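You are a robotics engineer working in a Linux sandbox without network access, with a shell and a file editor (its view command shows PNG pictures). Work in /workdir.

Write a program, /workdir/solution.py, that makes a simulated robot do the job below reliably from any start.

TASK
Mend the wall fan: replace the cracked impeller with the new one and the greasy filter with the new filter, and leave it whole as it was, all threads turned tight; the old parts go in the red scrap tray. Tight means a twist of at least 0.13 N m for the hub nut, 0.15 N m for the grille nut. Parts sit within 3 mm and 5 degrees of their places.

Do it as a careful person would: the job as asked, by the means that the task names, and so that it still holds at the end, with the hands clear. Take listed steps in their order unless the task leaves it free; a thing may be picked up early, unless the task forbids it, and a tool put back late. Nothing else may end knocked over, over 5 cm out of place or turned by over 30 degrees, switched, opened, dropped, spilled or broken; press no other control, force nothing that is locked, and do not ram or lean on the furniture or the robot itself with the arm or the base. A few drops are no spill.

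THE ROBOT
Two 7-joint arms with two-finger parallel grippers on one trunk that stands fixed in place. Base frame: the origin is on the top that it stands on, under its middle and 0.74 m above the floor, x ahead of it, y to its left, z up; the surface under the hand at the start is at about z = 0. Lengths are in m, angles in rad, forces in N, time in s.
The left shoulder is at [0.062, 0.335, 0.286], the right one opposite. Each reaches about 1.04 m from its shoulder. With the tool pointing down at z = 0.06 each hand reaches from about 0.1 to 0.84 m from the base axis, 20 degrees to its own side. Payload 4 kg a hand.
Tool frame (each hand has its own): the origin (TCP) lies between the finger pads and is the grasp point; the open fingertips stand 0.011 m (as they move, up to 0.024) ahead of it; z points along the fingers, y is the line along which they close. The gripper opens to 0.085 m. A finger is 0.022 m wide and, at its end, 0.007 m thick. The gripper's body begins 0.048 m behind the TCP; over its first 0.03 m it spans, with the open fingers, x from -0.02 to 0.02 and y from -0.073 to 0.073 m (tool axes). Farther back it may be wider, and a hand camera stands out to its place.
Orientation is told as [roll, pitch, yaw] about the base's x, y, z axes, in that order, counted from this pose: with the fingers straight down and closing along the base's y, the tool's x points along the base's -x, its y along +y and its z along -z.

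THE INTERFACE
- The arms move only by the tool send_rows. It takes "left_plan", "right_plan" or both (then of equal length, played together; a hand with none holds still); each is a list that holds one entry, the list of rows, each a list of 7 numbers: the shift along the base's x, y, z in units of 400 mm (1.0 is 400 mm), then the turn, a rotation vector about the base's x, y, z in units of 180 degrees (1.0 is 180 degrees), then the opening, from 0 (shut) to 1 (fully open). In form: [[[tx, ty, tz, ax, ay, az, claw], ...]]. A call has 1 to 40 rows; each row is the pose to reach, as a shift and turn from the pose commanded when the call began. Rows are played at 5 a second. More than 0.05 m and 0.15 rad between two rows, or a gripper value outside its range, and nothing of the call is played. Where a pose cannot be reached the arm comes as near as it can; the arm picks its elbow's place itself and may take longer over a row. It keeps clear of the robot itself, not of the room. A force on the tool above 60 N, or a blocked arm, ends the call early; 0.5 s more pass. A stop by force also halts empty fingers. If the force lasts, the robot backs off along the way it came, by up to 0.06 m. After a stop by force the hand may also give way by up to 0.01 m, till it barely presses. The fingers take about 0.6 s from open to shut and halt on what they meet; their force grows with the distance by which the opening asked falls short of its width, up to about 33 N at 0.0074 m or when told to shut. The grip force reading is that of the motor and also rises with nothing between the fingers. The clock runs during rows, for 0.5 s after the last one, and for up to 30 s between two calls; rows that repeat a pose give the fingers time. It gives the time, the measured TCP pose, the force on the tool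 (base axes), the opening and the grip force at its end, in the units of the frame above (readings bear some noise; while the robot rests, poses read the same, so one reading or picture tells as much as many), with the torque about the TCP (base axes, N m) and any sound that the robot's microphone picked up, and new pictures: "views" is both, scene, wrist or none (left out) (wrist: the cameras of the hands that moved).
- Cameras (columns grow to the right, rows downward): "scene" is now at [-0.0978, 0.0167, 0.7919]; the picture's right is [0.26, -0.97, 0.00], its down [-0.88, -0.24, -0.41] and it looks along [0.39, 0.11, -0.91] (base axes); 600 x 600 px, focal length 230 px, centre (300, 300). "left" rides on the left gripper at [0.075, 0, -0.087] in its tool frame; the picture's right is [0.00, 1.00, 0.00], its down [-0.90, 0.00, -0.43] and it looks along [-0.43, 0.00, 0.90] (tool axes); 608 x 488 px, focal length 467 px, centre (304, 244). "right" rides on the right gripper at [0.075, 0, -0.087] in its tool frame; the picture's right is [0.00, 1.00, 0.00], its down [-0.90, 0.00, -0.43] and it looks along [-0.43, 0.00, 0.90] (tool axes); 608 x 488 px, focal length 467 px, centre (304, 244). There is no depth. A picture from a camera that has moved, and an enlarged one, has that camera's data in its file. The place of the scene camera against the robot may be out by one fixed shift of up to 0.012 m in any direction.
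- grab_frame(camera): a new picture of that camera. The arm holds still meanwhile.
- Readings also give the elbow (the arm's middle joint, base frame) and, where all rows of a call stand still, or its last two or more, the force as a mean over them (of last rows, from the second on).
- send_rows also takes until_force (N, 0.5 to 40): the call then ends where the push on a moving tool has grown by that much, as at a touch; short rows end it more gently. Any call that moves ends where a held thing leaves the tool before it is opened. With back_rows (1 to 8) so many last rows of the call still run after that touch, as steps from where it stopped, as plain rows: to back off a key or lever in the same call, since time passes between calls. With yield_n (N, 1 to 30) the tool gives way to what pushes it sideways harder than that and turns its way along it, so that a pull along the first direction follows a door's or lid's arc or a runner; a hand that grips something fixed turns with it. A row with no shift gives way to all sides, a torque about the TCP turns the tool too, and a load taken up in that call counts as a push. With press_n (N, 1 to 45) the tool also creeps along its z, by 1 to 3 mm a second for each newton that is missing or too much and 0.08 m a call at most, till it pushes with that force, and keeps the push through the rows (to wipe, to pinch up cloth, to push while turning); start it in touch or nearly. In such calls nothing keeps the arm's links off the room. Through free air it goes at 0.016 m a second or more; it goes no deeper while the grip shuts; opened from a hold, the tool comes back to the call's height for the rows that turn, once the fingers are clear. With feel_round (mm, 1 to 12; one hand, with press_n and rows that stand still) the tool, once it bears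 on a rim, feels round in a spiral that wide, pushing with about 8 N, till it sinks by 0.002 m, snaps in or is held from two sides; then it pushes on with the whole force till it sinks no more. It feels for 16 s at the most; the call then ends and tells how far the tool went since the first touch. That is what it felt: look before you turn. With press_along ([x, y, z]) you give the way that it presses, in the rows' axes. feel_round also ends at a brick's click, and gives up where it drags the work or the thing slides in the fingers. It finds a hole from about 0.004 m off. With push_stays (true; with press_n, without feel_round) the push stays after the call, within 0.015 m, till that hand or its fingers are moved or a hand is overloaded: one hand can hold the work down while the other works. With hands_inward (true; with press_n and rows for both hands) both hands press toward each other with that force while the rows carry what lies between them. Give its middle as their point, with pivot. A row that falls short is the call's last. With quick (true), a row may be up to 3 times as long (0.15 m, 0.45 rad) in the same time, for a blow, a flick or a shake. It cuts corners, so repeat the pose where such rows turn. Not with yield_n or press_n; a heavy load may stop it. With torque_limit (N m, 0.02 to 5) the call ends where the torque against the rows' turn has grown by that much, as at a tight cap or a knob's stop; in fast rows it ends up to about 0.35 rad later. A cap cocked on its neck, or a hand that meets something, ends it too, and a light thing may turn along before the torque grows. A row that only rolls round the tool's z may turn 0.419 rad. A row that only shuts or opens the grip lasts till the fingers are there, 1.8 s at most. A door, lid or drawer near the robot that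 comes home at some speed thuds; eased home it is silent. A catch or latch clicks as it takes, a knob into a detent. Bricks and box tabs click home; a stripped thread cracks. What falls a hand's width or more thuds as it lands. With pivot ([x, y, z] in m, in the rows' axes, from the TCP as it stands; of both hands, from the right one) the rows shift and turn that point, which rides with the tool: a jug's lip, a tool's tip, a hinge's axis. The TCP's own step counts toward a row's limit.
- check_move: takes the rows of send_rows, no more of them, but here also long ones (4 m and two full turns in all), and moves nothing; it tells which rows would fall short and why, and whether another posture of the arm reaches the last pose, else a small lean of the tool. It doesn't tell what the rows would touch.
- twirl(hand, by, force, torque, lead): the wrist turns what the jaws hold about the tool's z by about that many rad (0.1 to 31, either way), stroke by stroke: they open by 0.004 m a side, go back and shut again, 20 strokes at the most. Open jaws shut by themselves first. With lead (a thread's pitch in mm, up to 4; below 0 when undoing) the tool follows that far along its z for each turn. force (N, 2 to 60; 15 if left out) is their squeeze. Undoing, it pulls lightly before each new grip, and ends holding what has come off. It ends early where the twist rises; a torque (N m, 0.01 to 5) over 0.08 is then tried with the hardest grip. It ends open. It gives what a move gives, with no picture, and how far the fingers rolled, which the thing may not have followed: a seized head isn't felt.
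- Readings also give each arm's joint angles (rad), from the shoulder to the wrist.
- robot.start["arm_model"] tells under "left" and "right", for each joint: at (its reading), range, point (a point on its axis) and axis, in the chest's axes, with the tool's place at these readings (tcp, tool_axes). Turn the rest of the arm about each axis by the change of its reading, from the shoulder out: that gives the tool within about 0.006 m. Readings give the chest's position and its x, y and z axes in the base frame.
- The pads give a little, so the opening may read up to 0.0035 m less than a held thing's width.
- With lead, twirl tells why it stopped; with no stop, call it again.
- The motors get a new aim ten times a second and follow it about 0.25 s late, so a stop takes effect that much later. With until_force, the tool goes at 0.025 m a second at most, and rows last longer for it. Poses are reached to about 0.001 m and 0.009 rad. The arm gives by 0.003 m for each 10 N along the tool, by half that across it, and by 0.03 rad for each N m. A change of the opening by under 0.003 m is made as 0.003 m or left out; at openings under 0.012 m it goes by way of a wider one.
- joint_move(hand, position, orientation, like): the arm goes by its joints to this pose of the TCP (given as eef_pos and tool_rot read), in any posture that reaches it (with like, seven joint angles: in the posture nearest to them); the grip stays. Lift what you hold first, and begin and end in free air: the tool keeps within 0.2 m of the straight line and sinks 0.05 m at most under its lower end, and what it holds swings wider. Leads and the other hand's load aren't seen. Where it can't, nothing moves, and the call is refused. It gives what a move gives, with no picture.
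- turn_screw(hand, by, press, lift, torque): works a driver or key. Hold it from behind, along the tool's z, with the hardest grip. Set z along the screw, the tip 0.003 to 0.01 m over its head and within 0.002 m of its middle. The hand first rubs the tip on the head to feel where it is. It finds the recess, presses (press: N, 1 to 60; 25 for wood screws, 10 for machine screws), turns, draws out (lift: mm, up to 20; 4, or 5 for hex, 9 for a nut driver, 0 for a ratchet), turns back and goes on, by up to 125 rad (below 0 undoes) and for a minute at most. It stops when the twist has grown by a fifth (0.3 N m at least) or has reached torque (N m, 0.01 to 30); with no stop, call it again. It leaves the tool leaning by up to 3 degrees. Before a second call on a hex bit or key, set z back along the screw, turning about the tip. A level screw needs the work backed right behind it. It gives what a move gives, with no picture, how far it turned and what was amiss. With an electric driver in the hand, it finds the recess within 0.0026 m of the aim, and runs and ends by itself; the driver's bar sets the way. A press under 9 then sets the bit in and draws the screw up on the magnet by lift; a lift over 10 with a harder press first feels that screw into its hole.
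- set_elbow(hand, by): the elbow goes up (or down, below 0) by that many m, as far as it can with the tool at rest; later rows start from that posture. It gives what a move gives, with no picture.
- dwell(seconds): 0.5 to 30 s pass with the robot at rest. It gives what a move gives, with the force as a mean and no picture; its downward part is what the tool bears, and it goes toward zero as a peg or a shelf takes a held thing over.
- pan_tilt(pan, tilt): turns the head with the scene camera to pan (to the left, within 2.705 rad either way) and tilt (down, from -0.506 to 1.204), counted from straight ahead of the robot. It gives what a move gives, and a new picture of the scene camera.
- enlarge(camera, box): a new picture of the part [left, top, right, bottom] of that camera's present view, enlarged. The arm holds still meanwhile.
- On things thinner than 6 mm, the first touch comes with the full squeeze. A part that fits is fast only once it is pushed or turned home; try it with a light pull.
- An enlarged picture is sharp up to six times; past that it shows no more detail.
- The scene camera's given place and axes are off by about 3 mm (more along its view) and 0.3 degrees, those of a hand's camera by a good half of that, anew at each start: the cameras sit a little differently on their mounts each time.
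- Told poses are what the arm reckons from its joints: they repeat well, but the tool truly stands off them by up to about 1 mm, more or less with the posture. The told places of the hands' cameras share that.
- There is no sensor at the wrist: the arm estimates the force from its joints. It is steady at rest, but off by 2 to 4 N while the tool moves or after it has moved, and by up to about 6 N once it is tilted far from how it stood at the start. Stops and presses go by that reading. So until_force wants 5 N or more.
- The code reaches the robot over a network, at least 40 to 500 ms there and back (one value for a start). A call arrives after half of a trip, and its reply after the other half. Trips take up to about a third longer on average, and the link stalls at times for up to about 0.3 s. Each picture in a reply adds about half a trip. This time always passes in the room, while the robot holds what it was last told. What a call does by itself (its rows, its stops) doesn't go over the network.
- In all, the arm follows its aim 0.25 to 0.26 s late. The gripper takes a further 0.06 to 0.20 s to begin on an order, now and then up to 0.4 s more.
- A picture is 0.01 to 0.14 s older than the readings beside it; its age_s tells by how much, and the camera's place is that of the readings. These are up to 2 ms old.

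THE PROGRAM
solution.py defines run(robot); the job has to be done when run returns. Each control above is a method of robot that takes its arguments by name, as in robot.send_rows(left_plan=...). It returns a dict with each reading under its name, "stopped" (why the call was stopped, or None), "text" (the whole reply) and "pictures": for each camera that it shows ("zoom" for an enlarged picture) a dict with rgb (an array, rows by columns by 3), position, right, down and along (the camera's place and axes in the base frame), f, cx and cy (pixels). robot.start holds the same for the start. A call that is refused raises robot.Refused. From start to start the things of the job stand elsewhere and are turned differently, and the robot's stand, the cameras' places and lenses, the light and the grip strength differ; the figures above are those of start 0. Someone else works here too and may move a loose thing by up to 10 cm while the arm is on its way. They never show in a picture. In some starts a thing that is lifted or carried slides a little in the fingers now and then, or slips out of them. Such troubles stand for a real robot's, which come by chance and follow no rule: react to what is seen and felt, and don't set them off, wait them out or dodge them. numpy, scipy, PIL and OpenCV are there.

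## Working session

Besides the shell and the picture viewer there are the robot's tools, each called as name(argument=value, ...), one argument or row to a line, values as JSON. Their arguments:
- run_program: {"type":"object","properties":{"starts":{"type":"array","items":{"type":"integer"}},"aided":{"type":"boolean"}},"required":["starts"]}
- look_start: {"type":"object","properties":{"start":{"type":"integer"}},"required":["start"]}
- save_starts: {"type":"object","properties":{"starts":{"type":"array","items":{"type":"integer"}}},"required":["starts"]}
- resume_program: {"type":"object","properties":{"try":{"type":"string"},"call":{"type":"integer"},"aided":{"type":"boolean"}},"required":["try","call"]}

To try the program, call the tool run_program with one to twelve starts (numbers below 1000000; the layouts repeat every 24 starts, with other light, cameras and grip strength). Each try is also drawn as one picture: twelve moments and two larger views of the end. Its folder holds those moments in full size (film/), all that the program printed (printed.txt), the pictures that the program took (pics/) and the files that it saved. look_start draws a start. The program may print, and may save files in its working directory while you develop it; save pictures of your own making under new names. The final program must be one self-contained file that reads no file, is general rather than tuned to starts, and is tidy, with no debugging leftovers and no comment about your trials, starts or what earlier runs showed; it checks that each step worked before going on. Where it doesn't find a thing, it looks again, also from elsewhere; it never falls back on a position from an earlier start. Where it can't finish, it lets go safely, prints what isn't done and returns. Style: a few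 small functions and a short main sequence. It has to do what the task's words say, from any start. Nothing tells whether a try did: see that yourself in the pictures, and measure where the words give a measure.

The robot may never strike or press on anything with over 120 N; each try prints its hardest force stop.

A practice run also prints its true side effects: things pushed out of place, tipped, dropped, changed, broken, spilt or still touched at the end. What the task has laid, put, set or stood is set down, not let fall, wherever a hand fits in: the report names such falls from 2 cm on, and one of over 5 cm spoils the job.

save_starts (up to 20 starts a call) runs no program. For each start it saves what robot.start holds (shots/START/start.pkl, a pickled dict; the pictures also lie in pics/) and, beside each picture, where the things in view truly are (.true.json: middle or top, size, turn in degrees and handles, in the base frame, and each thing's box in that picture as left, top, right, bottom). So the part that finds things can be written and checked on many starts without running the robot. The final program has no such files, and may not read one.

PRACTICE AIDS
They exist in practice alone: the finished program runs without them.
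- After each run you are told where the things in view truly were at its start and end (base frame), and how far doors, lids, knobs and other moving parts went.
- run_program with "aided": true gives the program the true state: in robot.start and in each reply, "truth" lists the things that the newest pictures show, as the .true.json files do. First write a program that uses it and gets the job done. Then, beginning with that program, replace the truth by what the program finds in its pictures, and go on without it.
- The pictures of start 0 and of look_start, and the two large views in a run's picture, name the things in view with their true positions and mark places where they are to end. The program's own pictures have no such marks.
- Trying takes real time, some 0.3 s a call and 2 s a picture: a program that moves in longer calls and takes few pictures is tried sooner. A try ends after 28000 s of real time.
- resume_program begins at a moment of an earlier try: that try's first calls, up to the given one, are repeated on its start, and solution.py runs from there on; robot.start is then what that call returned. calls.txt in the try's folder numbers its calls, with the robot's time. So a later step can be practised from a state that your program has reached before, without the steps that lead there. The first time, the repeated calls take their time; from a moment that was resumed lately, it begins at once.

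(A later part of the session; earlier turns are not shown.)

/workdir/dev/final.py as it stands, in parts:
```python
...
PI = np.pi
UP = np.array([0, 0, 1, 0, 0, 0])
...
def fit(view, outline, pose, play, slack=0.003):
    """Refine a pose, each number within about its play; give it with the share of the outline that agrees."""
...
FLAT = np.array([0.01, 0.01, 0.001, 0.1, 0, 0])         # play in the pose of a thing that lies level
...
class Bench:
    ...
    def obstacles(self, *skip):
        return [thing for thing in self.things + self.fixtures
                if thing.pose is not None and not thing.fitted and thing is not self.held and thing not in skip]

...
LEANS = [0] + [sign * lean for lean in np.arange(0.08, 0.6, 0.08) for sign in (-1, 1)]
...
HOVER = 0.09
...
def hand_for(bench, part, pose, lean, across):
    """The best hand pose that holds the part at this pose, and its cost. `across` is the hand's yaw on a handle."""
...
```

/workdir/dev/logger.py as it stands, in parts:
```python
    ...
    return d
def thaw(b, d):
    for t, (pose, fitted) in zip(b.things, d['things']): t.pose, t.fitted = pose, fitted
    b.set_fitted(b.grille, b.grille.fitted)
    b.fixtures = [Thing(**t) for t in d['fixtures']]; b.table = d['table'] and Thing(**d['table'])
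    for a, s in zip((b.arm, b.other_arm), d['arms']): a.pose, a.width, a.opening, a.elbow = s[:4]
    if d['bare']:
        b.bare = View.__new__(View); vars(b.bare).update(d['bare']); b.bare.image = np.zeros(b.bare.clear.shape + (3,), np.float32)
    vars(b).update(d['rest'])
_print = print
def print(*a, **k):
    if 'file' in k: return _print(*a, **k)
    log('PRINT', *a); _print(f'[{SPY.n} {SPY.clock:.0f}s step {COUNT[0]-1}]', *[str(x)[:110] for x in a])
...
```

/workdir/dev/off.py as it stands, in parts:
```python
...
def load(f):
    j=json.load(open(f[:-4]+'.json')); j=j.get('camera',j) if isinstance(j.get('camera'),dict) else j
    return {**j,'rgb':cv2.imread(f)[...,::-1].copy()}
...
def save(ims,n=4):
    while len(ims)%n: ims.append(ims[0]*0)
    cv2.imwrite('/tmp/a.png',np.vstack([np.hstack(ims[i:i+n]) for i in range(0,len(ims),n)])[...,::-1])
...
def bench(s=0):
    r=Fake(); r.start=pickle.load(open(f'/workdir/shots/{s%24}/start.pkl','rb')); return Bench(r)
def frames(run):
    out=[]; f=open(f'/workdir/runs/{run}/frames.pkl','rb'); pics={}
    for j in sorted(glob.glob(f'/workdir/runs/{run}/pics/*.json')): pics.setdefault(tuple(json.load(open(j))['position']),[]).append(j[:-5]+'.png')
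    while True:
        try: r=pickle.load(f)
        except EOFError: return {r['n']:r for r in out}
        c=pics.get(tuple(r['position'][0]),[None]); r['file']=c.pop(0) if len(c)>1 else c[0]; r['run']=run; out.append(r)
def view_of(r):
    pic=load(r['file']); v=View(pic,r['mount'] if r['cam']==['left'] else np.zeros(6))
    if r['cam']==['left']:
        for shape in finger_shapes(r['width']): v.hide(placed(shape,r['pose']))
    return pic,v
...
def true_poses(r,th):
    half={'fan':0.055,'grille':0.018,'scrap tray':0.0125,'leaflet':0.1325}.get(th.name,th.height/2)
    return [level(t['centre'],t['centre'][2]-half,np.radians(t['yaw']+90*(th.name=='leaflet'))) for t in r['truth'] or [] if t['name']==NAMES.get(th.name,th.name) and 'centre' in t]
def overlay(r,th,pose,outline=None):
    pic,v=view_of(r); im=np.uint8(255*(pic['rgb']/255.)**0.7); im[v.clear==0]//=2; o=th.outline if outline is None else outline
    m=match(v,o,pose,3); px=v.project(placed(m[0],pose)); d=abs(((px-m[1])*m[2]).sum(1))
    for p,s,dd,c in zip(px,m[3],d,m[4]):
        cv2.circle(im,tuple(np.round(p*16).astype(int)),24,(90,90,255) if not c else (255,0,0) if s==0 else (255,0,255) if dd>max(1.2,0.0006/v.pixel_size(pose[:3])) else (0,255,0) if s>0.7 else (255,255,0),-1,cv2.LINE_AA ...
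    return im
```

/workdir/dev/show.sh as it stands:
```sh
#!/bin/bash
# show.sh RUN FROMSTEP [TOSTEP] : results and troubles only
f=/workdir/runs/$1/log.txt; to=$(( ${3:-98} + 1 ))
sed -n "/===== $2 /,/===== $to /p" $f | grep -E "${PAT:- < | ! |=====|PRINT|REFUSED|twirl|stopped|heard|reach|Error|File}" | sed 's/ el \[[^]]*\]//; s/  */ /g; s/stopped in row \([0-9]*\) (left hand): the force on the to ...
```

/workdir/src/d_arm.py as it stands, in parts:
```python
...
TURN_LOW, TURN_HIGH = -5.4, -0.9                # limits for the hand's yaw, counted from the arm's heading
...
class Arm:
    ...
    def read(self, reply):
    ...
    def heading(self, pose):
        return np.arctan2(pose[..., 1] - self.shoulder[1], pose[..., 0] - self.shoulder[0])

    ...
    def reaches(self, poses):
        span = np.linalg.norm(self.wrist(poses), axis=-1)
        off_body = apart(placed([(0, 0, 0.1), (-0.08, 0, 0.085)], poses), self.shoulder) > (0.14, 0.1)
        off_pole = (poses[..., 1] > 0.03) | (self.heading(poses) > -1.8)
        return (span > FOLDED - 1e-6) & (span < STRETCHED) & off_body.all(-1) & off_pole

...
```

```bash
cd /workdir; dev/show.sh 025_start0 8 8 | head -14; echo; dev/show.sh 025_start6 8 11 | head -64
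```

```text
[ 211 561.3] ===== 8 scrap cracked impeller
[ 215 571.3] < spot scrap tray z0.000 r0.120 [0.97, 0.78, 0.59, 0.39] (259.9 439.9 -0.8 | 1.572) ERR (-0.1 -0.1 -1.3) yaw 0.1 tilt 0
[ 219 579.0] < spot fan z0.000 r0.120 [0.97, 0.62, 0.63, 0.4] (257.5 112.7 -0.5 | 1.575) ERR (-0.5 0.7 -0.5) yaw 0.3 tilt 0
[ 219 579.0] < spot cracked impeller z0.028 r0.006 [0.8] (258.8 111.1 29.1 | 2.036) ERR (0.8 0.1 1.1) yaw 1.0 tilt 0
[ 222 587.0] < lower goal (258.8 111.1 48.7 | -4.001 -0.160 0.000) height 0.0
[ 223 587.0] < spot cracked impeller z0.029 r0.005 [0.56] None
[ 227 591.5] < spot fan z0.000 r0.120 [0.99, 0.62, 0.63, 0.44] (257.6 112.5 -0.4 | 1.575) ERR (-0.4 0.5 -0.4) yaw 0.2 tilt 0
[ 227 591.5] < spot cracked impeller z0.028 r0.006 [0.79] (258.8 111.0 29.2 | 2.036) ERR (0.8 -0.0 1.2) yaw 0.9 tilt 0
[ 230 599.5] < lower goal (258.8 111.0 48.8 | -4.001 -0.160 0.000) height -0.9
[ 231 599.5] < spot cracked impeller z0.029 r0.005 [0.57] None
[ 235 603.9] < spot fan z0.000 r0.120 [0.99, 0.66, 0.64, 0.46] (257.6 112.5 -0.7 | 1.575) ERR (-0.4 0.5 -0.7) yaw 0.3 tilt 0
[ 235 603.9] < spot cracked impeller z0.028 r0.006 [0.79] (258.9 111.0 28.9 | 2.036) ERR (0.9 -0.0 0.9) yaw 0.9 tilt 0
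[ 238 611.9] < lower goal (258.9 111.0 48.5 | -4.001 -0.160 0.000) height 0.1
[ 239 611.9] < spot cracked impeller z0.029 r0.005 [0.54] None

[ 206 599.6] ===== 8 scrap cracked impeller
[ 209 605.1] < spot scrap tray z0.000 r0.120 [0.93, 0.82, 0.79, 0.58] (496.1 409.4 -2.1 | 0.781) ERR (1.1 -0.6 -2.6) yaw -0.3 tilt 0
[ 211 609.3] < spot fan z0.000 r0.120 [0.97, 0.65, 0.45, 0.46] (286.6 199.1 -0.3 | 0.717) ERR (0.6 0.1 -0.3) yaw 0.1 tilt 0
[ 211 609.3] < spot cracked impeller z0.028 r0.006 [0.96] (288.0 198.2 29.8 | 1.175) ERR (2.0 0.2 1.8) yaw 0.6 tilt 0
[ 214 617.6] < lower goal (288.0 198.2 47.8 | -3.692) height 0.1
[ 215 617.6] < spot cracked impeller z0.030 r0.005 [0.78] (288.0 198.4 28.4 | 1.178) ERR (2.0 0.4 0.4) yaw 0.8 tilt 0
[ 217 619.9] < measure_hold cracked impeller [0.8, 0.8] (288.1 198.9 28.3 | 1.178 -0.002 0.002) ERR (2.1 0.9 0.3) yaw 0.8 tilt 0 off (-0.4 -0.7 -19.8)
[ 221 630.4] < measure_hold cracked impeller [0.94, 0.94] (542.1 455.0 50.7 | 2.275 -0.000 0.001) ERR (1.1 2.0 0.7) yaw 0.7 tilt 0 off (-0.8 -0.4 -19.4)
[ 223 635.7] . send_ left_=16 until=7 (540.9 453.8 44.1 | -2.583 0.002 0.003) f [-0.7, -0.4, 1.4] tz -0.23 w 0.0395 touch 15
[ 223 635.7] < lower goal (541.0 453.8 23.4 | -2.587 0.006 0.009) height 0.7
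[ 226 638.8] < spot cracked impeller z0.004 r0.120 [0.99, 0.16, 0.24, 0.12] (541.9 453.9 6.3 | 2.281) ERR (1.9 1.9 2.3) yaw 1.0 tilt 0
[ 228 641.9] < spot scrap tray z0.000 r0.120 [0.95, 0.79, 0.57, 0.27] (495.8 409.2 -1.8 | 0.780) ERR (0.8 -0.8 -2.3) yaw -0.3 tilt 0
[ 228 641.9] ===== 9 put_on new impeller
[ 235 660.0] < spot new impeller z0.000 r0.120 [0.99, 0.1, 0.1, 0.06] (-93.1 105.3 1.8 | -0.082) ERR (-0.1 1.3 1.8) yaw 0.7 tilt 0
[ 238 668.4] < lower goal (-93.1 105.3 19.8 | -7.558) height -0.7
[ 239 668.4] < spot new impeller z0.002 r0.005 [0.94] (-93.5 105.6 0.5 | -0.081) ERR (-0.5 1.6 0.5) yaw 0.8 tilt 0
[ 241 670.9] < measure_hold new impeller [0.92, 0.92] (-92.7 105.8 0.5 | -0.079 -0.005 -0.003) ERR (-0.8 1.8 0.5) yaw 0.9 tilt 0 off (-0.5 0.6 -18.8)
[ 242 673.1] . send_ left_=3 until=20 (-93.6 104.4 51.9 | -1.281 -0.002 0.002) f [-0.6, 0.7, 0.1] tz -0.06 w 0.0 stopped in row 3 (left hand): the held thing left the too
[ 242 673.1] ! lift Trouble('stopped in row 3 (left hand): the held thing left the tool; the commanded pose is now the measured one')
[ 242 673.1] ! pick Trouble('stopped in row 3 (left hand): the held thing left the tool; the commanded pose is now the measured one')
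[ 242 673.1] ! fetch Trouble('stopped in row 3 (left hand): the held thing left the tool; the commanded pose is now the measured one')
[ 242 673.1] PRINT Trouble: stopped in row 3 (left hand): the held thing left the tool; the commanded pose is now the measured one
[ 246 678.3] < spot new impeller z0.000 r0.120 [0.99, 0.12, 0.07, 0.09] (-91.7 105.5 2.2 | -0.063) ERR (-0.7 1.5 2.2) yaw 0.8 tilt 0
[ 249 685.5] < lower goal (-91.7 105.5 20.2 | -7.554) height -0.3
[ 250 685.5] < spot new impeller z0.002 r0.005 [0.94] (-91.7 105.8 0.6 | -0.062) ERR (-0.7 1.8 0.6) yaw 0.9 tilt 0
[ 252 688.0] < measure_hold new impeller [0.93, 0.93] (-91.4 105.8 0.5 | -0.059 -0.003 -0.004) ERR (-0.4 0.8 0.5) yaw 1.0 tilt 0 off (-0.7 0.8 -19.8)
[ 257 699.0] < measure_hold new impeller [0.89, 0.89] (287.5 198.7 139.7 | 1.547 0.006 0.001) ERR (-0.4 -1.3 0.7) yaw 1.1 tilt 0 off (-0.0 0.1 -19.6)
[ 257 699.0] < spot fan z0.000 r0.110 [0.99, 0.65, 0.49, 0.35] (286.7 198.9 0.0 | 0.715) ERR (0.7 -0.1 0.0) yaw -0.0 tilt 0
[ 259 707.0] . send_ left_=28 until=7 (285.2 198.8 68.1 | 0.342 -0.009 -0.004) f [-4.4, -0.7, 3.0] tz 0.05 w 0.0395 touch 27
[ 259 707.0] < lower goal (286.7 198.8 47.6 | -5.942 -0.003 -0.005) height 0.5
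[ 262 710.1] < spot fan z0.000 r0.020 [0.97] (286.8 198.9 -0.1 | 0.715) ERR (0.8 -0.1 -0.1) yaw -0.0 tilt 0
[ 262 710.1] < spot new impeller z0.028 r0.008 [0.88] (285.6 198.5 30.3 | 0.660 0.002 0.003) ERR (-0.4 -1.5 2.3) yaw 0.7 tilt 0
[ 262 710.1] < sits_right True
[ 262 710.1] ===== 10 put_on hub nut
[ 266 717.6] < spot hub nut z0.000 r0.120 [0.99, 0.0, 0.0, 0.0] (379.8 515.9 -0.5 | -2.415) ERR (0.8 -0.1 -0.5) yaw 0.0 tilt 0
[ 268 720.1] < spot hub nut z0.000 r0.120 [1.0, 0.0, 0.0, 0.0] (379.8 515.8 -0.2 | -2.415) ERR (0.8 -0.2 -0.2) yaw 0.0 tilt 0
[ 271 727.4] < lower goal (379.8 515.8 6.3 | -3.601) height -0.2
[ 272 727.4] < spot hub nut z-0.000 r0.005 [1.0] (380.1 516.2 -0.1 | -2.415) ERR (1.1 0.2 -0.1) yaw 0.0 tilt 0
[ 274 729.1] < measure_hold hub nut [1.0, 1.0] (380.2 516.4 -0.1 | -2.415) ERR (1.2 0.4 -0.1) yaw 0.0 tilt 0 off (0.6 -0.6 -6.7)
[ 278 739.6] < measure_hold hub nut [1.0, 1.0] (286.8 199.6 140.1 | -0.254 -0.002 0.001) ERR (-0.2 0.6 0.1) yaw 0.0 tilt 0 off (0.3 0.6 -6.1)
[ 278 739.6] < spot fan z0.000 r0.110 [0.94, 0.6, 0.36, 0.42] (286.6 198.9 0.0 | 0.716) ERR (0.6 -0.1 0.0) yaw 0.0 tilt 0
[ 280 746.5] . send_ left_=22 until=7 (286.0 198.8 86.0 | -1.443 -0.001 -0.007) f [0.0, 0.2, 1.1] tz -0.08 w 0.0255 touch 21
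[ 280 746.5] < lower goal (286.0 199.1 64.9 | -1.443 0.000 -0.002) height 1.1
[ 300 859.6] . twirl by=20 force=15 torqu=0.22 lead=1.25 (286.2 198.9 76.2 | 1.768 0.004 0.007) f [-1.0, 0.1, 0.9] tz -0.15 w 0.0387 fingers rolled: 5.725 | strokes: 5 | 
[ 301 871.5] . twirl by=2 force=15 torqu=0.22 lead=1.25 (285.9 198.6 76.1 | 1.728 0.004 0.003) f [-0.7, 0.1, 0.6] tz -0.07 w 0.0387 fingers rolled: 0.017 | strokes: 2 | s
[ 304 874.7] < spot fan z0.000 r0.020 [0.89] (286.0 200.1 -0.2 | 0.603) ERR (-0.0 0.1 -0.2) yaw -0.4 tilt 0
[ 304 874.7] < spot hub nut z0.052 r0.008 [1.0] (286.2 199.8 52.0 | 0.603) ERR (0.2 -0.2 0.0) yaw -0.0 tilt 0
[ 304 874.7] < sits_right True
[ 304 874.7] ===== 11 put_on new filter
[ 308 885.3] < spot new filter z0.000 r0.120 [1.0, 0.44, 0.42, 0.44] (122.7 -134.5 1.1 | 0.529) ERR (-0.3 0.5 0.6) yaw 0.3 tilt 0
[ 311 893.0] < lower goal (122.7 -134.5 13.1 | -5.754) height 0.3
[ 312 893.0] < spot new filter z0.001 r0.005 [1.0] (122.8 -134.4 1.2 | 0.530) ERR (-0.2 0.6 0.7) yaw 0.3 tilt 0
[ 314 895.0] < measure_hold new filter [1.0, 1.0] (122.7 -134.2 1.2 | 0.529 -0.001 0.001) ERR (-0.3 -0.2 0.7) yaw 0.3 tilt 0 off (-0.3 0.2 -12.5)
[ 317 901.4] < measure_hold new filter [1.0, 1.0] (285.9 200.3 139.1 | 0.603 -0.003 0.005) ERR (-0.1 0.2 0.6) yaw -0.5 tilt 0 off (-0.1 0.2 -13.3)
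[ 317 901.4] < spot fan z0.000 r0.110 [] None
[ 317 901.4] ! lower_into_seat Trouble('the fan is not where it was')
[ 317 901.4] PRINT Trouble: the fan is not where it was
[ 320 908.1] < measure_hold new filter [1.0, 1.0] (140.2 -144.0 14.9 | 0.791 0.005 -0.003) ERR (0.2 0.0 0.4) yaw 0.3 tilt 0 off (-0.0 -0.2 -12.7)
[ 322 912.2] . send_ left_=10 until=7 (139.5 -144.4 33.8 | 0.785 0.009 -0.002) f [-2.0, -0.2, 0.7] tz 0.04 w 0.012 touch 9
[ 322 912.2] < lower goal (139.9 -144.1 12.7 | -5.492 0.009 -0.004) height 1.1
[ 325 915.2] < spot new filter z0.000 r0.120 [1.0, 0.38, 0.38, 0.44] (139.4 -144.9 1.1 | 0.783) ERR (0.4 0.1 0.6) yaw -0.1 tilt 0
[ 327 917.6] < spot new filter z0.000 r0.120 [1.0, 0.42, 0.42, 0.46] (139.3 -144.9 1.2 | 0.782) ERR (0.3 0.1 0.7) yaw -0.2 tilt 0
[ 330 925.4] < lower goal (139.3 -144.9 13.2 | -5.501) height 0.4
[ 331 925.4] < spot new filter z0.001 r0.005 [1.0] (139.3 -145.0 0.9 | 0.783) ERR (0.3 0.0 0.4) yaw -0.2 tilt 0
```

```bash
cd /workdir; for s in 6 15 22 7; do echo == $s; sed -n '/===== 10/,/===== 11/p' runs/025_start$s/log.txt | sed -n '/> run_down/,$p' | grep -v "left_=1 " | sed 's/ el \[[^]]*\]//; s/  */ /g' | cut -c1-260 | tail -12; done
```

```text
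== 6
[ 296 808.7] . send_ left_=13 torqu=0.3 (287.1 199.6 79.7 | 0.328 0.004 0.002) f [-2.4, 1.5, 0.3] tz 0.06 w 0.026 
[ 297 813.2] . send_ left_=13 (287.0 199.0 80.3 | -1.429 0.002 0.002) f [-1.5, 1.0, 1.4] tz -0.12 w 0.0377 
[ 299 820.5] . send_ left_=13 torqu=0.3 (286.4 199.2 78.5 | 0.333 -0.002 0.002) f [-1.9, 0.0, 0.4] tz -0.12 w 0.0255 
[ 299 820.5] > tighten hub nut
[ 300 859.6] . twirl by=20 force=15 torqu=0.22 lead=1.25 (286.2 198.9 76.2 | 1.768 0.004 0.007) f [-1.0, 0.1, 0.9] tz -0.15 w 0.0387 fingers rolled: 5.725 | strokes: 5 | stopped: the twist at the wrist rose to the torque asked for
[ 301 871.5] . twirl by=2 force=15 torqu=0.22 lead=1.25 (285.9 198.6 76.1 | 1.728 0.004 0.003) f [-0.7, 0.1, 0.6] tz -0.07 w 0.0387 fingers rolled: 0.017 | strokes: 2 | stopped: the twist at the wrist rose to the torque asked for
[ 302 872.9] . send_ left_=3 (285.4 198.8 126.1 | 1.728 0.004 0.002) f [-1.0, -1.1, 0.0] tz -0.17 w 0.0387 
[ 303 874.7] . send_ left_=4 (286.1 198.8 126.2 | 2.594 0.002 0.005) f [-0.9, 0.5, 1.0] tz 0.02 w 0.0387 
[ 304 874.7] < spot fan z0.000 r0.020 [0.89] (286.0 200.1 -0.2 | 0.603 0.000 0.000) ERR (-0.0 0.1 -0.2) yaw -0.4 tilt 0 0.1s
[ 304 874.7] < spot hub nut z0.052 r0.008 [1.0] (286.2 199.8 52.0 | 0.603 0.000 0.000) ERR (0.2 -0.2 0.0) yaw -0.0 tilt 0 0.0s
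[ 304 874.7] < sits_right True 0.1s
[ 304 874.7] ===== 11 put_on new filter
== 15
[ 281 658.0] . send_ left_=13 torqu=0.3 (314.2 278.2 79.9 | 0.661 -0.002 -0.002) f [-1.7, 0.5, 0.2] tz -0.06 w 0.0256 
[ 282 662.2] . send_ left_=13 (314.7 278.0 79.8 | -1.117 0.000 0.000) f [-1.4, -2.6, 2.6] tz -0.02 w 0.0376 
[ 284 667.4] . send_ left_=13 torqu=0.3 (313.8 279.1 79.0 | 0.653 -0.004 0.000) f [-1.2, -0.3, 0.9] tz -0.07 w 0.0256 
[ 284 667.4] > tighten hub nut
[ 285 706.6] . twirl by=20 force=15 torqu=0.22 lead=1.25 (313.5 279.2 78.4 | 2.091 0.000 0.005) f [0.9, -2.2, 1.7] tz -0.06 w 0.0388 fingers rolled: 5.725 | strokes: 5 | stopped: the twist at the wrist rose to the torque asked for
[ 286 718.0] . twirl by=2 force=15 torqu=0.22 lead=1.25 (313.8 278.6 78.2 | 2.077 0.002 0.004) f [0.2, -2.6, 1.6] tz -0.06 w 0.0388 fingers rolled: 0.0 | strokes: 2 | stopped: the twist at the wrist rose to the torque asked for
[ 287 719.1] . send_ left_=3 (313.8 279.1 128.6 | 2.077 0.002 0.002) f [0.0, -2.2, 0.3] tz -0.11 w 0.0388 
[ 288 720.5] . send_ left_=4 (313.7 278.7 128.7 | 2.930 0.007 0.007) f [0.6, -2.4, 0.4] tz -0.03 w 0.0388 
[ 289 720.5] < spot fan z0.000 r0.020 [0.95] (313.7 278.6 -0.2 | 1.423 0.000 0.000) ERR (-0.3 -0.4 -0.2) yaw -0.4 tilt 0 0.1s
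[ 289 720.5] < spot hub nut z0.052 r0.008 [1.0] (314.0 278.5 51.9 | 1.423 0.000 0.000) ERR (-0.0 -0.5 -0.1) yaw 0.0 tilt 0 0.0s
[ 289 720.5] < sits_right True 0.2s
[ 289 720.5] ===== 11 put_on new filter
== 22
[ 272 707.6] . send_ left_=13 (466.7 376.8 81.2 | -0.787 0.005 -0.002) f [-1.1, -0.3, -0.8] tz 0.0 w 0.0374 
[ 274 714.3] . send_ left_=13 torqu=0.3 (466.0 377.6 81.3 | 1.452 -0.003 -0.005) f [-2.9, 1.8, -0.1] tz 0.15 w 0.0256 stopped in row 13 (left hand): the torque grew by the amount asked; the commanded pose is now the measured one
[ 274 714.3] > tighten hub nut
[ 275 775.1] . twirl by=20 force=15 torqu=0.22 lead=1.25 (466.3 376.8 78.9 | -0.462 -0.010 -0.002) f [-1.0, 1.4, 0.2] tz 0.02 w 0.0389 fingers rolled: 14.486 | strokes: 6
[ 276 795.6] . twirl by=2 force=15 torqu=0.22 lead=1.25 (465.8 377.3 78.8 | 0.824 0.000 -0.009) f [-1.3, 0.5, -1.1] tz 0.13 w 0.0389 fingers rolled: 0.716 | strokes: 2 | stopped: the twist at the wrist rose to the torque asked for
[ 277 807.4] . twirl by=2 force=15 torqu=0.22 lead=1.25 (466.2 377.7 78.7 | 0.804 0.000 -0.007) f [-0.8, 1.3, -1.4] tz 0.12 w 0.0389 fingers rolled: 0.035 | strokes: 2 | stopped: the twist at the wrist rose to the torque asked for
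[ 278 808.6] . send_ left_=3 (466.1 377.1 129.1 | 0.804 -0.002 -0.007) f [-0.2, 0.8, -0.3] tz 0.04 w 0.0389 
[ 279 811.1] . send_ left_=8 (466.7 377.0 129.2 | -3.032 0.003 -0.004) f [-2.0, 0.9, -1.2] tz 0.03 w 0.0389 
[ 280 811.1] < spot fan z0.000 r0.020 [0.97] (465.5 377.4 -0.2 | -1.455 0.000 0.000) ERR (-0.5 0.4 -0.2) yaw -0.4 tilt 0 0.1s
[ 280 811.1] < spot hub nut z0.052 r0.008 [1.0] (466.4 377.5 52.8 | -1.455 0.000 0.000) ERR (0.4 0.5 0.8) yaw 0.0 tilt 0 0.0s
[ 280 811.1] < sits_right True 0.2s
[ 280 811.1] ===== 11 put_on new filter
== 7
[ 298 713.1] . send_ left_=13 torqu=0.3 (297.6 215.6 79.8 | 0.407 0.002 0.002) f [-2.8, 2.0, 0.1] tz 0.05 w 0.026 
[ 299 717.4] . send_ left_=13 (297.7 215.3 79.9 | -1.363 0.001 0.000) f [1.3, -0.5, 0.2] tz -0.05 w 0.0376 
[ 301 722.6] . send_ left_=13 torqu=0.3 (298.2 215.2 79.0 | 0.405 -0.004 -0.001) f [-2.0, 0.5, -1.0] tz -0.12 w 0.0256 
[ 301 722.6] > tighten hub nut
[ 302 770.8] . twirl by=20 force=15 torqu=0.22 lead=1.25 (297.7 215.2 78.0 | 2.810 -0.005 0.000) f [1.1, 0.6, -1.5] tz -0.16 w 0.0389 fingers rolled: 5.742 | strokes: 6 | stopped: the twist at the wrist rose to the torque asked for
[ 303 782.3] . twirl by=2 force=15 torqu=0.22 lead=1.25 (298.0 215.0 77.9 | 2.754 -0.005 0.000) f [0.8, -0.1, -0.6] tz -0.15 w 0.0389 fingers rolled: 0.035 | strokes: 2 | stopped: the twist at the wrist rose to the torque asked for
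[ 304 783.5] . send_ left_=3 (297.5 214.8 128.5 | 2.754 -0.004 0.000) f [0.8, -0.2, -1.1] tz -0.22 w 0.0389 
[ 305 784.4] . send_ left_=2 (297.7 214.9 128.1 | 2.669 -0.005 0.000) f [1.5, 0.1, -0.4] tz -0.1 w 0.0389 
[ 306 784.4] < spot fan z0.000 r0.020 [0.9] (297.7 214.4 -0.4 | 0.616 0.000 0.000) ERR (-0.3 -0.6 -0.4) yaw 0.3 tilt 0 0.1s
[ 306 784.4] < spot hub nut z0.052 r0.008 [1.0] (297.9 214.1 51.8 | 0.616 0.000 0.000) ERR (-0.1 -0.9 -0.2) yaw -0.0 tilt 0 0.0s
[ 306 784.4] < sits_right True 0.2s
[ 306 784.4] ===== 11 put_on new filter
```

```bash
cd /workdir; cat > /tmp/v.py <<'E'
exec(open('/workdir/dev/off.py').read())
b=bench(); ims=[]
for run,n,th in (('025_start0',223,b.old_impeller),('025_start6',215,b.old_impeller),('025_start6',257,b.new_impeller),('025_start6',317,b.new_filter)):
    r=frames(run)[n]; t=true_poses(r,th)[0]; pic,v=view_of(r); p,q=fit(v,th.outline,t,FLAT); print(q,p-t)
    ims.append(overlay(r,th,p))
save(ims,2)
E
python3 /tmp/v.py; dev/show.sh 025_start15 11 11 | head; grep "spot fan" runs/025_start{15,22}/log.txt | tail -30 | grep -E "r0.110|r0.020" | cut -c1-170
```

```text
0.5789047075957489 [ 0.0011  0.0002 -0.0003  0.019   0.      0.    ]
0.7835051546391752 [0.002  0.0004 0.0004 0.014  0.     0.    ]
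0.8907263505342998 [-0.0004 -0.0013  0.0006  0.0199  0.      0.    ]
1.0 [-0.0002  0.0003  0.0005 -0.0088  0.      0.    ]
[ 289 720.5] ===== 11 put_on new filter
[ 289 720.5] ! approach Trouble('there is no way to grip the new filter')
[ 289 720.5] ! pick Trouble('there is no way to grip the new filter')
[ 289 720.5] ! fetch Trouble('there is no way to grip the new filter')
[ 289 720.5] PRINT Trouble: there is no way to grip the new filter
[ 291 723.0] ! approach Trouble('there is no way to grip the new filter')
[ 291 723.0] ! pick Trouble('there is no way to grip the new filter')
[ 291 723.0] ! fetch Trouble('there is no way to grip the new filter')
[ 291 723.0] PRINT Trouble: there is no way to grip the new filter
[ 293 725.3] ! approach Trouble('there is no way to grip the new filter')
runs/025_start15/log.txt:[ 239  556.5]   < spot fan z0.000 r0.110 [0.97, 0.72, 0.7, 0.32] (314.5 277.9 -0.3 | 1.500 0.000 0.000) ERR (0.5 -1.1 -0.3) yaw -0.1 tilt 0 0.3s
runs/025_start15/log.txt:[ 244  566.4] < spot fan z0.000 r0.020 [0.95] (314.6 278.3 -0.4 | 1.499 0.000 0.000) ERR (0.6 -0.7 -0.4) yaw -0.1 tilt 0 0.2s
runs/025_start15/log.txt:[ 263  595.2]   < spot fan z0.000 r0.110 [0.98, 0.62, 0.53, 0.36] (314.7 278.2 -0.3 | 1.499 0.000 0.000) ERR (0.7 -0.8 -0.3) yaw -0.1 tilt 0 0.3s
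runs/025_start15/log.txt:[ 289  720.5] < spot fan z0.000 r0.020 [0.95] (313.7 278.6 -0.2 | 1.423 0.000 0.000) ERR (-0.3 -0.4 -0.2) yaw -0.4 tilt 0 0.1s
runs/025_start22/log.txt:[ 240  625.7]   < spot fan z0.000 r0.110 [0.98, 0.74, 0.81, 0.15] (466.5 377.0 -0.0 | -1.446 0.000 0.000) ERR (-0.5 -0.0 -0.0) yaw 0.1 tilt 0 0.3
runs/025_start22/log.txt:[ 245  636.1] < spot fan z0.000 r0.020 [0.99] (466.4 376.7 -0.1 | -1.446 0.000 0.000) ERR (-0.6 -0.3 -0.1) yaw 0.1 tilt 0 0.1s
runs/025_start22/log.txt:[ 259  659.0]   < spot fan z0.000 r0.110 [0.9, 0.57, 0.38, 0.42] (467.1 376.8 -0.7 | -1.446 0.000 0.000) ERR (0.1 -0.2 -0.7) yaw 0.1 tilt 0 0.3s
runs/025_start22/log.txt:[ 280  811.1] < spot fan z0.000 r0.020 [0.97] (465.5 377.4 -0.2 | -1.455 0.000 0.000) ERR (-0.5 0.4 -0.2) yaw -0.4 tilt 0 0.1s
runs/025_start22/log.txt:[ 295  842.3]   < spot fan z0.000 r0.110 [0.43] None 0.2s
runs/025_start22/log.txt:[ 317  874.3]   < spot fan z0.000 r0.110 [] None 0.2s
runs/025_start22/log.txt:[ 342  911.7]   < spot fan z0.000 r0.110 [] None 0.2s
```

View /tmp/a.png

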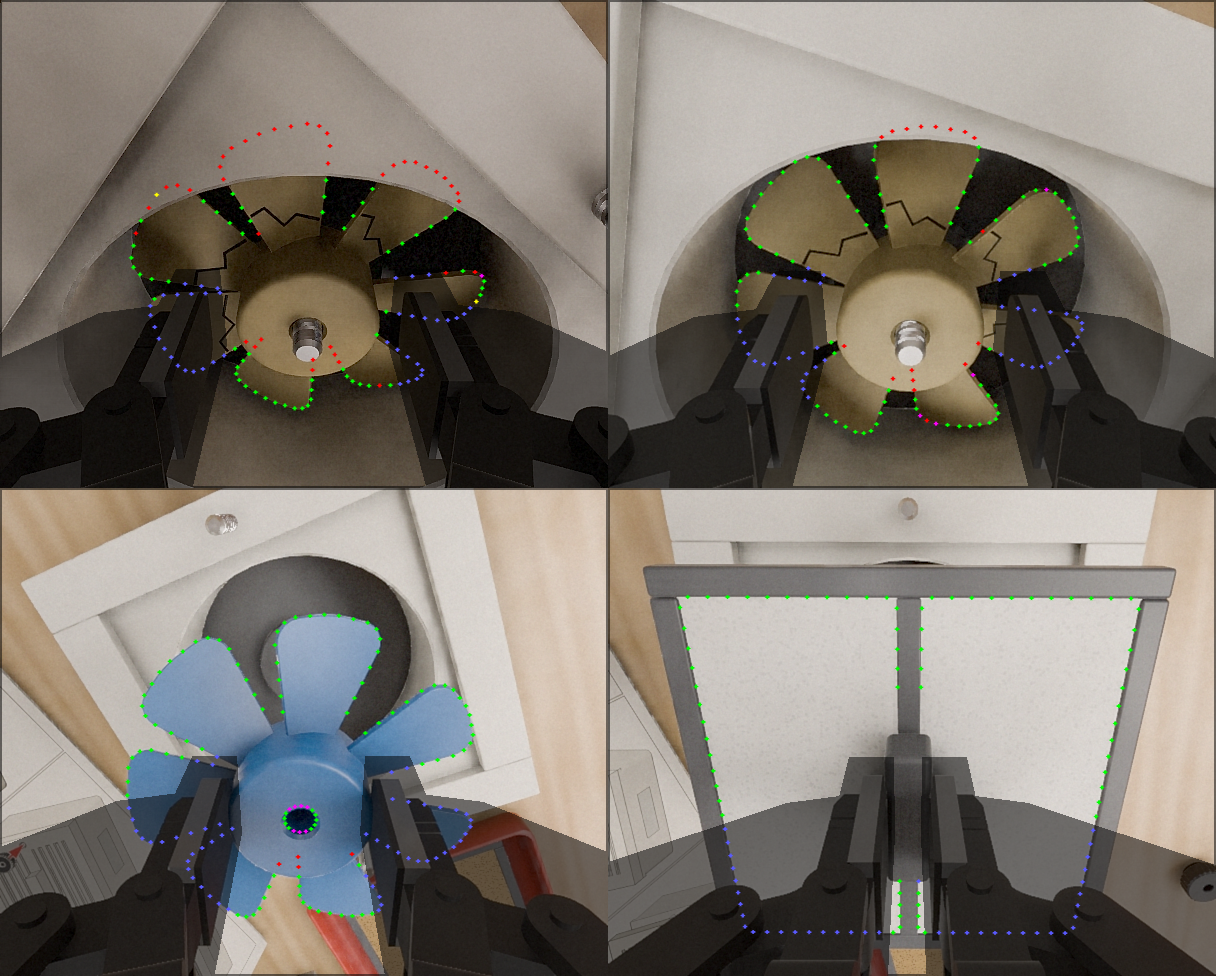

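```bash
cd /workdir; cat >> dev/off.py <<'E'
def thawed(run,k):
    src=open('/workdir/dev/logger.py').read(); exec(src[src.index('def thaw'):src.index('_print = print')],globals())
    b=bench(int(run.split('start')[1])); thaw(b,pickle.load(open(f'/workdir/runs/{run}/state{k}.pkl','rb'))[1]); return b
E
cat > /tmp/v.py <<'E'
exec(open('/workdir/dev/off.py').read())
b=thawed('025_start15',11); p=b.new_filter; print(p.pose, b.arm.shoulder)
for t in b.obstacles(): print(t.name,t.pose[:4])
for dx in (0,0.011):
  pose=p.pose+[dx,dx/2,0,0,0,0]
  for across in (0,PI):
    for skew in (0,-.25,.25,-.5,.5):
        out=[]
        for lean in sorted(LEANS):
            h=np.array([*pose[:2],0.012,pose[3]+across+skew,lean,0]); turn=(h[3]-b.arm.heading(h))%(2*PI)-2*PI
            c=hand_for(b,p,pose,lean,across+skew)[1]
            out.append('ok' if c<np.inf else 'T' if not TURN_LOW-.2<turn<TURN_HIGH+.2 else 'R' if not b.arm.reaches(h) else 'r' if not b.arm.reaches(h+UP*HOVER) else 'c')
        print(dx,round(across,1),skew,round(turn,2),' '.join(out))
E
python3 /tmp/v.py
```

```text
[0.0678 0.1369 0.0036 1.2179 0.     0.    ] [0.0598 0.3354 0.2857]
fan [ 0.3137  0.2786 -0.0002  1.4235]
grille [ 0.3001 -0.1449 -0.0004  0.7827]
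grille nut [ 0.321   0.4954  0.001  -1.8131]
grille nut [ 0.221   0.0947  0.0017 -4.076 ]
greasy filter [0.5221 0.4356 0.0048 2.3581]
new filter [0.0678 0.1369 0.0036 1.2179]
cracked impeller [0.611  0.5254 0.0061 2.847 ]
scrap tray [ 0.5667  0.4801 -0.0009  0.7849]
leaflet [ 0.5616  0.1228  0.0062 -0.9728]
arm [0.0598 0.3354 0.     0.    ]
arm [ 0.0641 -0.3335  0.      0.    ]
pole [-0.085  0.     0.     0.   ]
foot of the pole [0. 0. 0. 0.]
wall [1.5896 1.426  0.     0.78  ]
wall [ 1.3375 -0.7294  0.      5.4924]
0 0 0 -3.53 c c c c c c R R R R R R R R R
0 0 -0.25 -3.78 c c c c c R R R R R R R R R R
0 0 0.25 -3.28 c c c c c c R R R R R R R R R
0 0 -0.5 -4.03 c c c c c R R R R R R R R R R
0 0 0.5 -3.03 c c c c c c R R R R R R R R R
0 3.1 0 -0.39 T T T T T T T T T T T T T T T
0 3.1 -0.25 -0.64 T T T T T T T T T T T T T T T
0 3.1 0.25 -0.14 T T T T T T T T T T T T T T T
0 3.1 -0.5 -0.89 R R R R R R R R R R c c c c c
0 3.1 0.5 -6.18 T T T T T T T T T T T T T T T
0.011 0 0 -3.59 c c c c c R R R R R R R R R R
0.011 0 -0.25 -3.84 c c c c c R R R R R R R R R R
0.011 0 0.25 -3.34 c c c c c R R R R R R R R R R
0.011 0 -0.5 -4.09 c c c c R R R R R R R R R R R
0.011 0 0.5 -3.09 c c c c ok R R R R R R R R R R
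0.011 3.1 0 -0.45 T T T T T T T T T T T T T T T
0.011 3.1 -0.25 -0.7 R R R R R R R R R R ok c c c c
0.011 3.1 0.25 -0.2 T T T T T T T T T T T T T T T
0.011 3.1 -0.5 -0.95 R R R R R R R R R R ok c c c c
0.011 3.1 0.5 -6.23 T T T T T T T T T T T T T T T
```

```bash
cd /workdir; W=190 dev/show.sh 025_start22 6 8 | grep -v "spot fan\|hub nut\|twirl"| cut -c1-190; echo;  W=190 dev/show.sh 025_start20 6 6 | sed -n 5,30p
```

```text
[ 145 387.1] ===== 6 scrap greasy filter
[ 147 391.1] < spot scrap tray z0.000 r0.120 [0.94, 0.57, 0.56, 0.31] (259.3 334.4 -0.9 | 1.575) ERR (-0.7 0.4 -1.4) yaw 0.2 tilt 0
[ 149 395.6] < spot greasy filter z0.072 r0.006 [1.0] (466.7 377.1 72.6 | -1.475) ERR (0.7 0.1 0.1) yaw 0.5 tilt 0
[ 152 403.0] < lower goal (466.7 377.1 86.2 | -1.475 -0.160 0.000) height -0.4
[ 153 403.0] < spot greasy filter z0.073 r0.005 [0.97] (466.8 377.1 72.5 | -1.475) ERR (0.8 0.1 -0.0) yaw 0.5 tilt 0
[ 155 404.6] < measure_hold greasy filter [0.98, 0.98] (466.9 377.3 72.5 | -1.476 0.005 -0.002) ERR (-0.1 0.3 0.0) yaw 0.5 tilt 0 off (-2.4 0.0 -13.5)
[ 159 412.4] < measure_hold greasy filter [0.98, 0.98] (260.2 270.4 60.2 | -3.136 -0.008 0.005) ERR (0.2 0.5 0.7) yaw 0.3 tilt 0 off (-3.0 -0.3 -12.8)
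[ 161 417.5] . send_ left_=18 until=7 (262.3 269.8 37.8 | -3.135 -0.162 -0.003) f [-0.3, 0.5, -1.3] tz 0.14 w 0.0119 touch 17
[ 161 417.5] < lower goal (258.7 270.1 17.2 | -3.137 -0.163 -0.001) height 0.9
[ 164 420.8] < spot greasy filter z0.004 r0.120 [1.0, 0.42, 0.44, 0.5] (259.4 270.1 5.1 | -3.135) ERR (0.4 0.1 0.6) yaw 0.4 tilt 0
[ 166 423.2] < spot scrap tray z0.000 r0.120 [0.95, 0.42, 0.71, 0.61] (259.3 334.2 -0.8 | 1.576) ERR (-0.7 0.2 -1.3) yaw 0.3 tilt 0
[ 171 435.1] < lower goal (466.9 376.6 58.5 | -5.298) height -0.4
[ 203 558.1] . send_ left_=12 until=7 (301.9 615.6 26.0 | -2.282 -0.002 0.012) f [-1.2, 1.4, -0.3] tz 0.18 w 0.0256 touch 11
[ 203 558.1] < lower goal (302.8 615.6 6.4 | -2.288 0.002 0.007) height -0.4
[ 206 560.8] ===== 8 scrap cracked impeller
[ 208 564.3] < spot scrap tray z0.000 r0.120 [0.94, 0.42, 0.7, 0.61] (259.1 334.4 -0.8 | 1.577) ERR (-0.9 0.4 -1.3) yaw 0.3 tilt 0
[ 210 567.4] < spot cracked impeller z0.028 r0.006 [0.84] (468.6 377.5 29.8 | -1.435) ERR (1.6 1.5 1.8) yaw 0.8 tilt 0
[ 213 574.9] < lower goal (468.6 377.5 49.4 | -3.046 0.160 0.000) height -0.3
[ 214 574.9] < spot cracked impeller z0.030 r0.005 [0.86] (468.0 377.3 28.6 | -1.436) ERR (1.0 1.3 0.6) yaw 0.7 tilt 0
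[ 216 577.0] < measure_hold cracked impeller [0.87, 0.87] (468.0 377.6 28.7 | -1.434 0.004 0.000) ERR (1.0 1.6 0.7) yaw 0.8 tilt 0 off (4.3 0.1 -20.6)
[ 220 588.4] < measure_hold cracked impeller [0.92, 0.92] (268.6 398.5 130.5 | -3.501 -0.001 0.005) ERR (0.7 -1.5 0.5) yaw 0.4 tilt 0 off (4.4 0.3 -21.0)
[ 222 596.3] . send_ left_=32 until=7 (269.7 400.3 45.3 | 1.176 0.149 -0.005) f [-1.5, 1.5, -0.3] tz 0.13 w 0.04 touch 31
[ 222 596.3] < lower goal (268.5 397.5 25.4 | -5.102 0.156 -0.006) height 0.1
[ 225 599.0] < spot cracked impeller z0.004 r0.120 [1.0, 0.14, 0.18, 0.17] (269.0 398.3 6.1 | -3.499) ERR (1.0 -1.7 2.1) yaw 0.5 tilt 0
[ 227 603.7] < spot scrap tray z0.000 r0.120 [0.97, 0.42, 0.41, 0.47] (259.4 334.6 -0.9 | 1.576) ERR (-0.6 0.6 -1.4) yaw 0.3 tilt 0
[ 227 603.7] ===== 9 put_on new impeller

[ 152 375.8] < lower goal (210.5 49.1 84.5 | -4.167) height 0.0
[ 153 375.8] < spot greasy filter z0.072 r0.005 [0.99] (210.3 49.0 72.7 | -1.026) ERR (0.3 -1.0 0.2) yaw 0.2 tilt 0
[ 155 377.3] < measure_hold greasy filter [0.99, 0.99] (210.2 48.9 72.7 | -1.025 -0.001 0.001) ERR (0.2 -1.1 0.2) yaw 0.3 tilt 0 off (0.2 0.1 -12.1)
[ 156 379.4] . send_ left_=10 until=20 (210.5 49.0 138.5 | 2.119 -0.001 0.003) f [-1.0, -1.3, -0.7] tz -0.15 w 0.0 stopped in row 7 (left hand): the held thing left the tool; the commanded p
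[ 156 379.4] ! lift Trouble('stopped in row 7 (left hand): the held thing left the tool; the commanded pose is now the measured one')
[ 156 379.4] ! pick Trouble('stopped in row 7 (left hand): the held thing left the tool; the commanded pose is now the measured one')
[ 156 379.4] PRINT Trouble: stopped in row 7 (left hand): the held thing left the tool; the commanded pose is now the measured one
[ 162 388.9] < spot scrap tray z0.000 r0.120 [0.97, 0.63, 0.59, 0.32] (260.2 439.4 -1.0 | 1.571) ERR (0.2 -0.6 -1.5) yaw -0.0 tilt 0
[ 166 398.2] < spot greasy filter z0.000 r0.120 [0.12, 0.23, 0.16, 0.0] None
[ 166 398.2] < spot greasy filter z0.079 r0.085 [1.0, 0.47, 0.47, 0.44] (210.5 48.1 72.8 | -1.020) ERR (-0.5 -0.9 0.3) yaw 0.6 tilt 0
[ 169 404.3] < lower goal (210.5 48.1 84.8 | -4.162) height 0.4
[ 170 404.3] < spot greasy filter z0.073 r0.005 [0.99] (210.4 48.3 72.7 | -1.020) ERR (-0.6 -0.7 0.2) yaw 0.5 tilt 0
[ 172 405.6] < measure_hold greasy filter [1.0, 1.0] (210.2 48.3 72.7 | -1.022 -0.001 0.000) ERR (0.2 -0.7 0.2) yaw 0.5 tilt 0 off (0.0 0.5 -12.5)
[ 179 419.4] < measure_hold greasy filter [1.0, 1.0] (260.7 502.9 48.1 | 1.570 -0.000 0.004) ERR (0.7 -1.1 0.6) yaw -0.1 tilt 0 off (1.2 1.3 -13.3)
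[ 181 424.0] . send_ left_=16 until=7 (257.8 505.4 37.4 | -1.573 0.003 0.005) f [-0.3, -3.0, 1.0] tz 0.03 w 0.0122 touch 15
[ 181 424.0] < lower goal (258.8 504.6 17.3 | -1.572 0.003 0.002) height 0.1
[ 184 426.7] < spot greasy filter z0.004 r0.120 [1.0, 0.65, 0.38, 0.38] (258.4 504.4 4.4 | 1.570) ERR (0.4 -0.6 -0.1) yaw -0.0 tilt 0
[ 186 430.1] < spot scrap tray z0.000 r0.120 [0.97, 0.79, 0.34, 0.45] (260.1 439.0 -1.0 | 1.572) ERR (0.1 -1.0 -1.5) yaw 0.1 tilt 0
[ 186 430.1] ===== 7 take_off hub nut
```

```bash
cd /workdir; cat > dev/moved.py <<'E'
"""moved.py RUN name: when did a thing's true place change"""
exec(open('/workdir/dev/off.py').read())
last=None
for n,r in frames(sys.argv[1]).items():
    for t in r['truth'] or []:
        if sys.argv[2] in t['name'] and 'centre' in t:
            c=np.array(t['centre'])
            if last is None or abs(c-last[1]).max()>0.0015 or abs(t['yaw']-last[2])>1.5: print('after',last and last[0],'at',n,c,t['yaw'],t['tilt'])
            last=(n,c,t['yaw'])
E
python3 dev/moved.py 025_start22 tray; sed -n '/===== 0/,/===== 2/p' runs/025_start22/log.txt | sed 's/ el \[[^]]*\]//; s/  */ /g' | cut -c1-150 | sed -n 12,70p
```

```text
after None at 15 [0.26  0.34  0.013] -90.0 0
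after 73 at 79 [0.26  0.334 0.013] -90.0 0
[ 7 17.3] < spot scrap tray z0.000 r0.650 [1.0, 0.37, 0.53, 0.56] (262.2 335.7 -3.4 | 1.561 0.000 0.000) 0.8s
[ 7 17.3] < spot new filter z0.000 r0.650 [1.0, 0.61, 0.56, 0.41] (187.7 -227.8 0.8 | 0.147 0.000 0.000) ERR (-3.3 -1.8 0.3) yaw -0.6 tilt 0 0.6s
[ 7 17.3] < spot new impeller z0.000 r0.650 [0.99, 0.17, 0.29, 0.21] (182.9 -35.3 -1.1 | 0.121 0.000 0.000) ERR (-1.1 -2.3 -1.1) yaw 0.7 tilt 0 0.3s
[ 7 17.3] ===== 1 make_room
[ 7 17.3] > pick fan 
[ 7 17.3] > approach fan 
[ 7 17.3] > travel (66.9 164.4 193.0 | -4.624 -0.160 0.000) 0.062
[ 8 24.6] . send_ left_=10 (133.3 513.0 213.1 | -1.937 -0.040 0.005) f [-0.8, 1.5, 0.0] tz 0.12 w 0.0623 
[ 9 26.8] . send_ left_=7 (227.9 382.6 213.3 | -2.834 -0.080 0.004) f [-0.8, 1.0, 0.5] tz 0.23 w 0.0623 
[ 10 30.0] . joint (227.5 382.9 213.5 | -2.831 -0.080 0.005) f [-0.8, 0.8, 0.4] tz 0.13 w 0.0623 
[ 11 32.2] . send_ left_=7 (201.9 233.0 212.4 | 2.550 -0.120 0.000) f [-0.4, 0.1, 0.4] tz 0.18 w 0.0623 
[ 12 34.5] . joint (201.9 233.1 212.4 | 2.550 -0.120 0.002) f [-0.5, 0.3, 0.1] tz 0.16 w 0.0623 
[ 13 36.5] . send_ left_=7 (66.9 161.2 212.8 | 1.653 -0.157 -0.007) f [-1.1, 0.9, -0.4] tz 0.31 w 0.0623 
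[ 14 38.6] . joint (67.0 161.4 212.6 | 1.649 -0.157 -0.004) f [-1.1, 0.9, -0.5] tz 0.31 w 0.0623 
[ 14 38.6] > find fan
[ 15 38.6] < spot fan z0.000 r0.120 [0.96, 0.54, 0.57, 0.35] (64.7 167.4 -2.1 | -1.474 0.000 0.000) ERR (-0.3 1.4 -2.1) yaw -0.4 tilt 0 0.5s
[ 16 40.8] . send_ left_=1 (65.2 164.2 212.6 | 1.674 -0.157 -0.003) f [-1.2, 0.5, -0.4] tz 0.08 w 0.0425 
[ 17 41.7] . send_ left_=1 (65.3 164.1 212.6 | 1.663 -0.166 -0.002) f [-0.8, 0.7, -0.4] tz 0.1 w 0.0425 
[ 18 46.0] . send_ left_=18 until=7 (64.7 164.3 124.9 | 1.672 -0.157 0.005) f [0.2, 0.2, 0.2] tz 0.2 w 0.0425 
[ 18 46.0] < lower goal (64.7 167.4 104.5 | -4.615 -0.160 0.000) height 0.7 0.0s
[ 19 46.0] < spot fan z-0.002 r0.005 [0.9] (64.9 167.5 -1.9 | -1.473 0.000 0.000) ERR (-0.1 1.5 -1.9) yaw -0.4 tilt 0 0.2s
[ 19 46.0] > take_hold fan
[ 20 48.2] . send_ left_=1 (65.1 164.5 124.8 | 1.670 -0.155 0.002) f [5.2, 1.3, 0.2] tz 0.34 w 0.018 
[ 21 48.2] < measure_hold fan [0.88, 0.71] (64.4 167.3 -1.8 | -1.472 -0.002 -0.002) ERR (-0.5 1.4 -1.8) yaw -0.4 tilt 0 off (-16.7 0.2 -105.6) 0.1s
[ 21 48.2] > lift 
[ 22 49.9] . send_ left_=3 until=20 (64.7 163.9 136.6 | 1.670 -0.155 0.003) f [-0.1, 0.9, -10.6] tz 0.04 w 0.018 
[ 22 49.9] > set_down 
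[ 22 49.9] > travel (467.5 380.2 121.9 | -4.623 -0.157 0.000)
[ 23 51.2] . send_ left_=1 (64.7 164.4 160.5 | 1.670 -0.155 0.003) f [-0.6, 0.3, -10.8] tz 0.2 w 0.018 
[ 24 53.4] . send_ left_=7 (205.5 208.6 160.8 | 2.501 -0.157 0.000) f [-0.6, -0.5, -12.2] tz 0.05 w 0.018 
[ 25 56.6] . send_ left_=13 (467.6 376.6 140.9 | 1.672 -0.161 -0.002) f [-0.6, 1.2, -11.3] tz 0.26 w 0.018 
[ 26 56.6] < measure_hold fan [0.72, 0.54] (467.4 380.2 14.3 | -1.466 0.002 0.001) ERR (0.3 1.1 -1.7) yaw -0.0 tilt 0 off (-16.8 0.1 -105.6) 0.1s
[ 27 57.7] . send_ left_=1 (467.5 377.8 140.7 | 1.653 -0.157 0.000) f [-1.0, 1.7, -11.7] tz 0.06 w 0.018 
[ 28 60.4] . send_ left_=10 until=7 (467.1 376.4 124.9 | 1.653 -0.157 0.000) f [0.0, 1.5, -11.9] tz 0.18 w 0.018 stopped in row 10 (left hand): the fo
[ 28 60.4] < lower goal (467.3 379.9 106.9 | -4.627 -0.159 -0.001) height -1.7 0.0s
[ 28 60.4] > release 
[ 29 61.4] . send_ left_=1 (468.0 376.3 125.0 | 1.653 -0.157 0.000) f [1.1, 1.1, -0.1] tz 0.15 w 0.0313 
[ 30 63.1] . send_ left_=5 (467.6 376.2 215.2 | 1.653 -0.157 -0.002) f [0.0, 2.2, -0.7] tz 0.11 w 0.0313 
[ 30 63.1] > find fan
[ 31 63.1] < spot fan z0.000 r0.120 [0.94, 0.43, 0.53, 0.43] (466.9 379.2 -2.1 | -1.487 0.000 0.000) ERR (-0.1 1.2 -2.1) yaw -0.2 tilt 0 0.5s
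[ 31 63.1] ===== 2 calibrate
```

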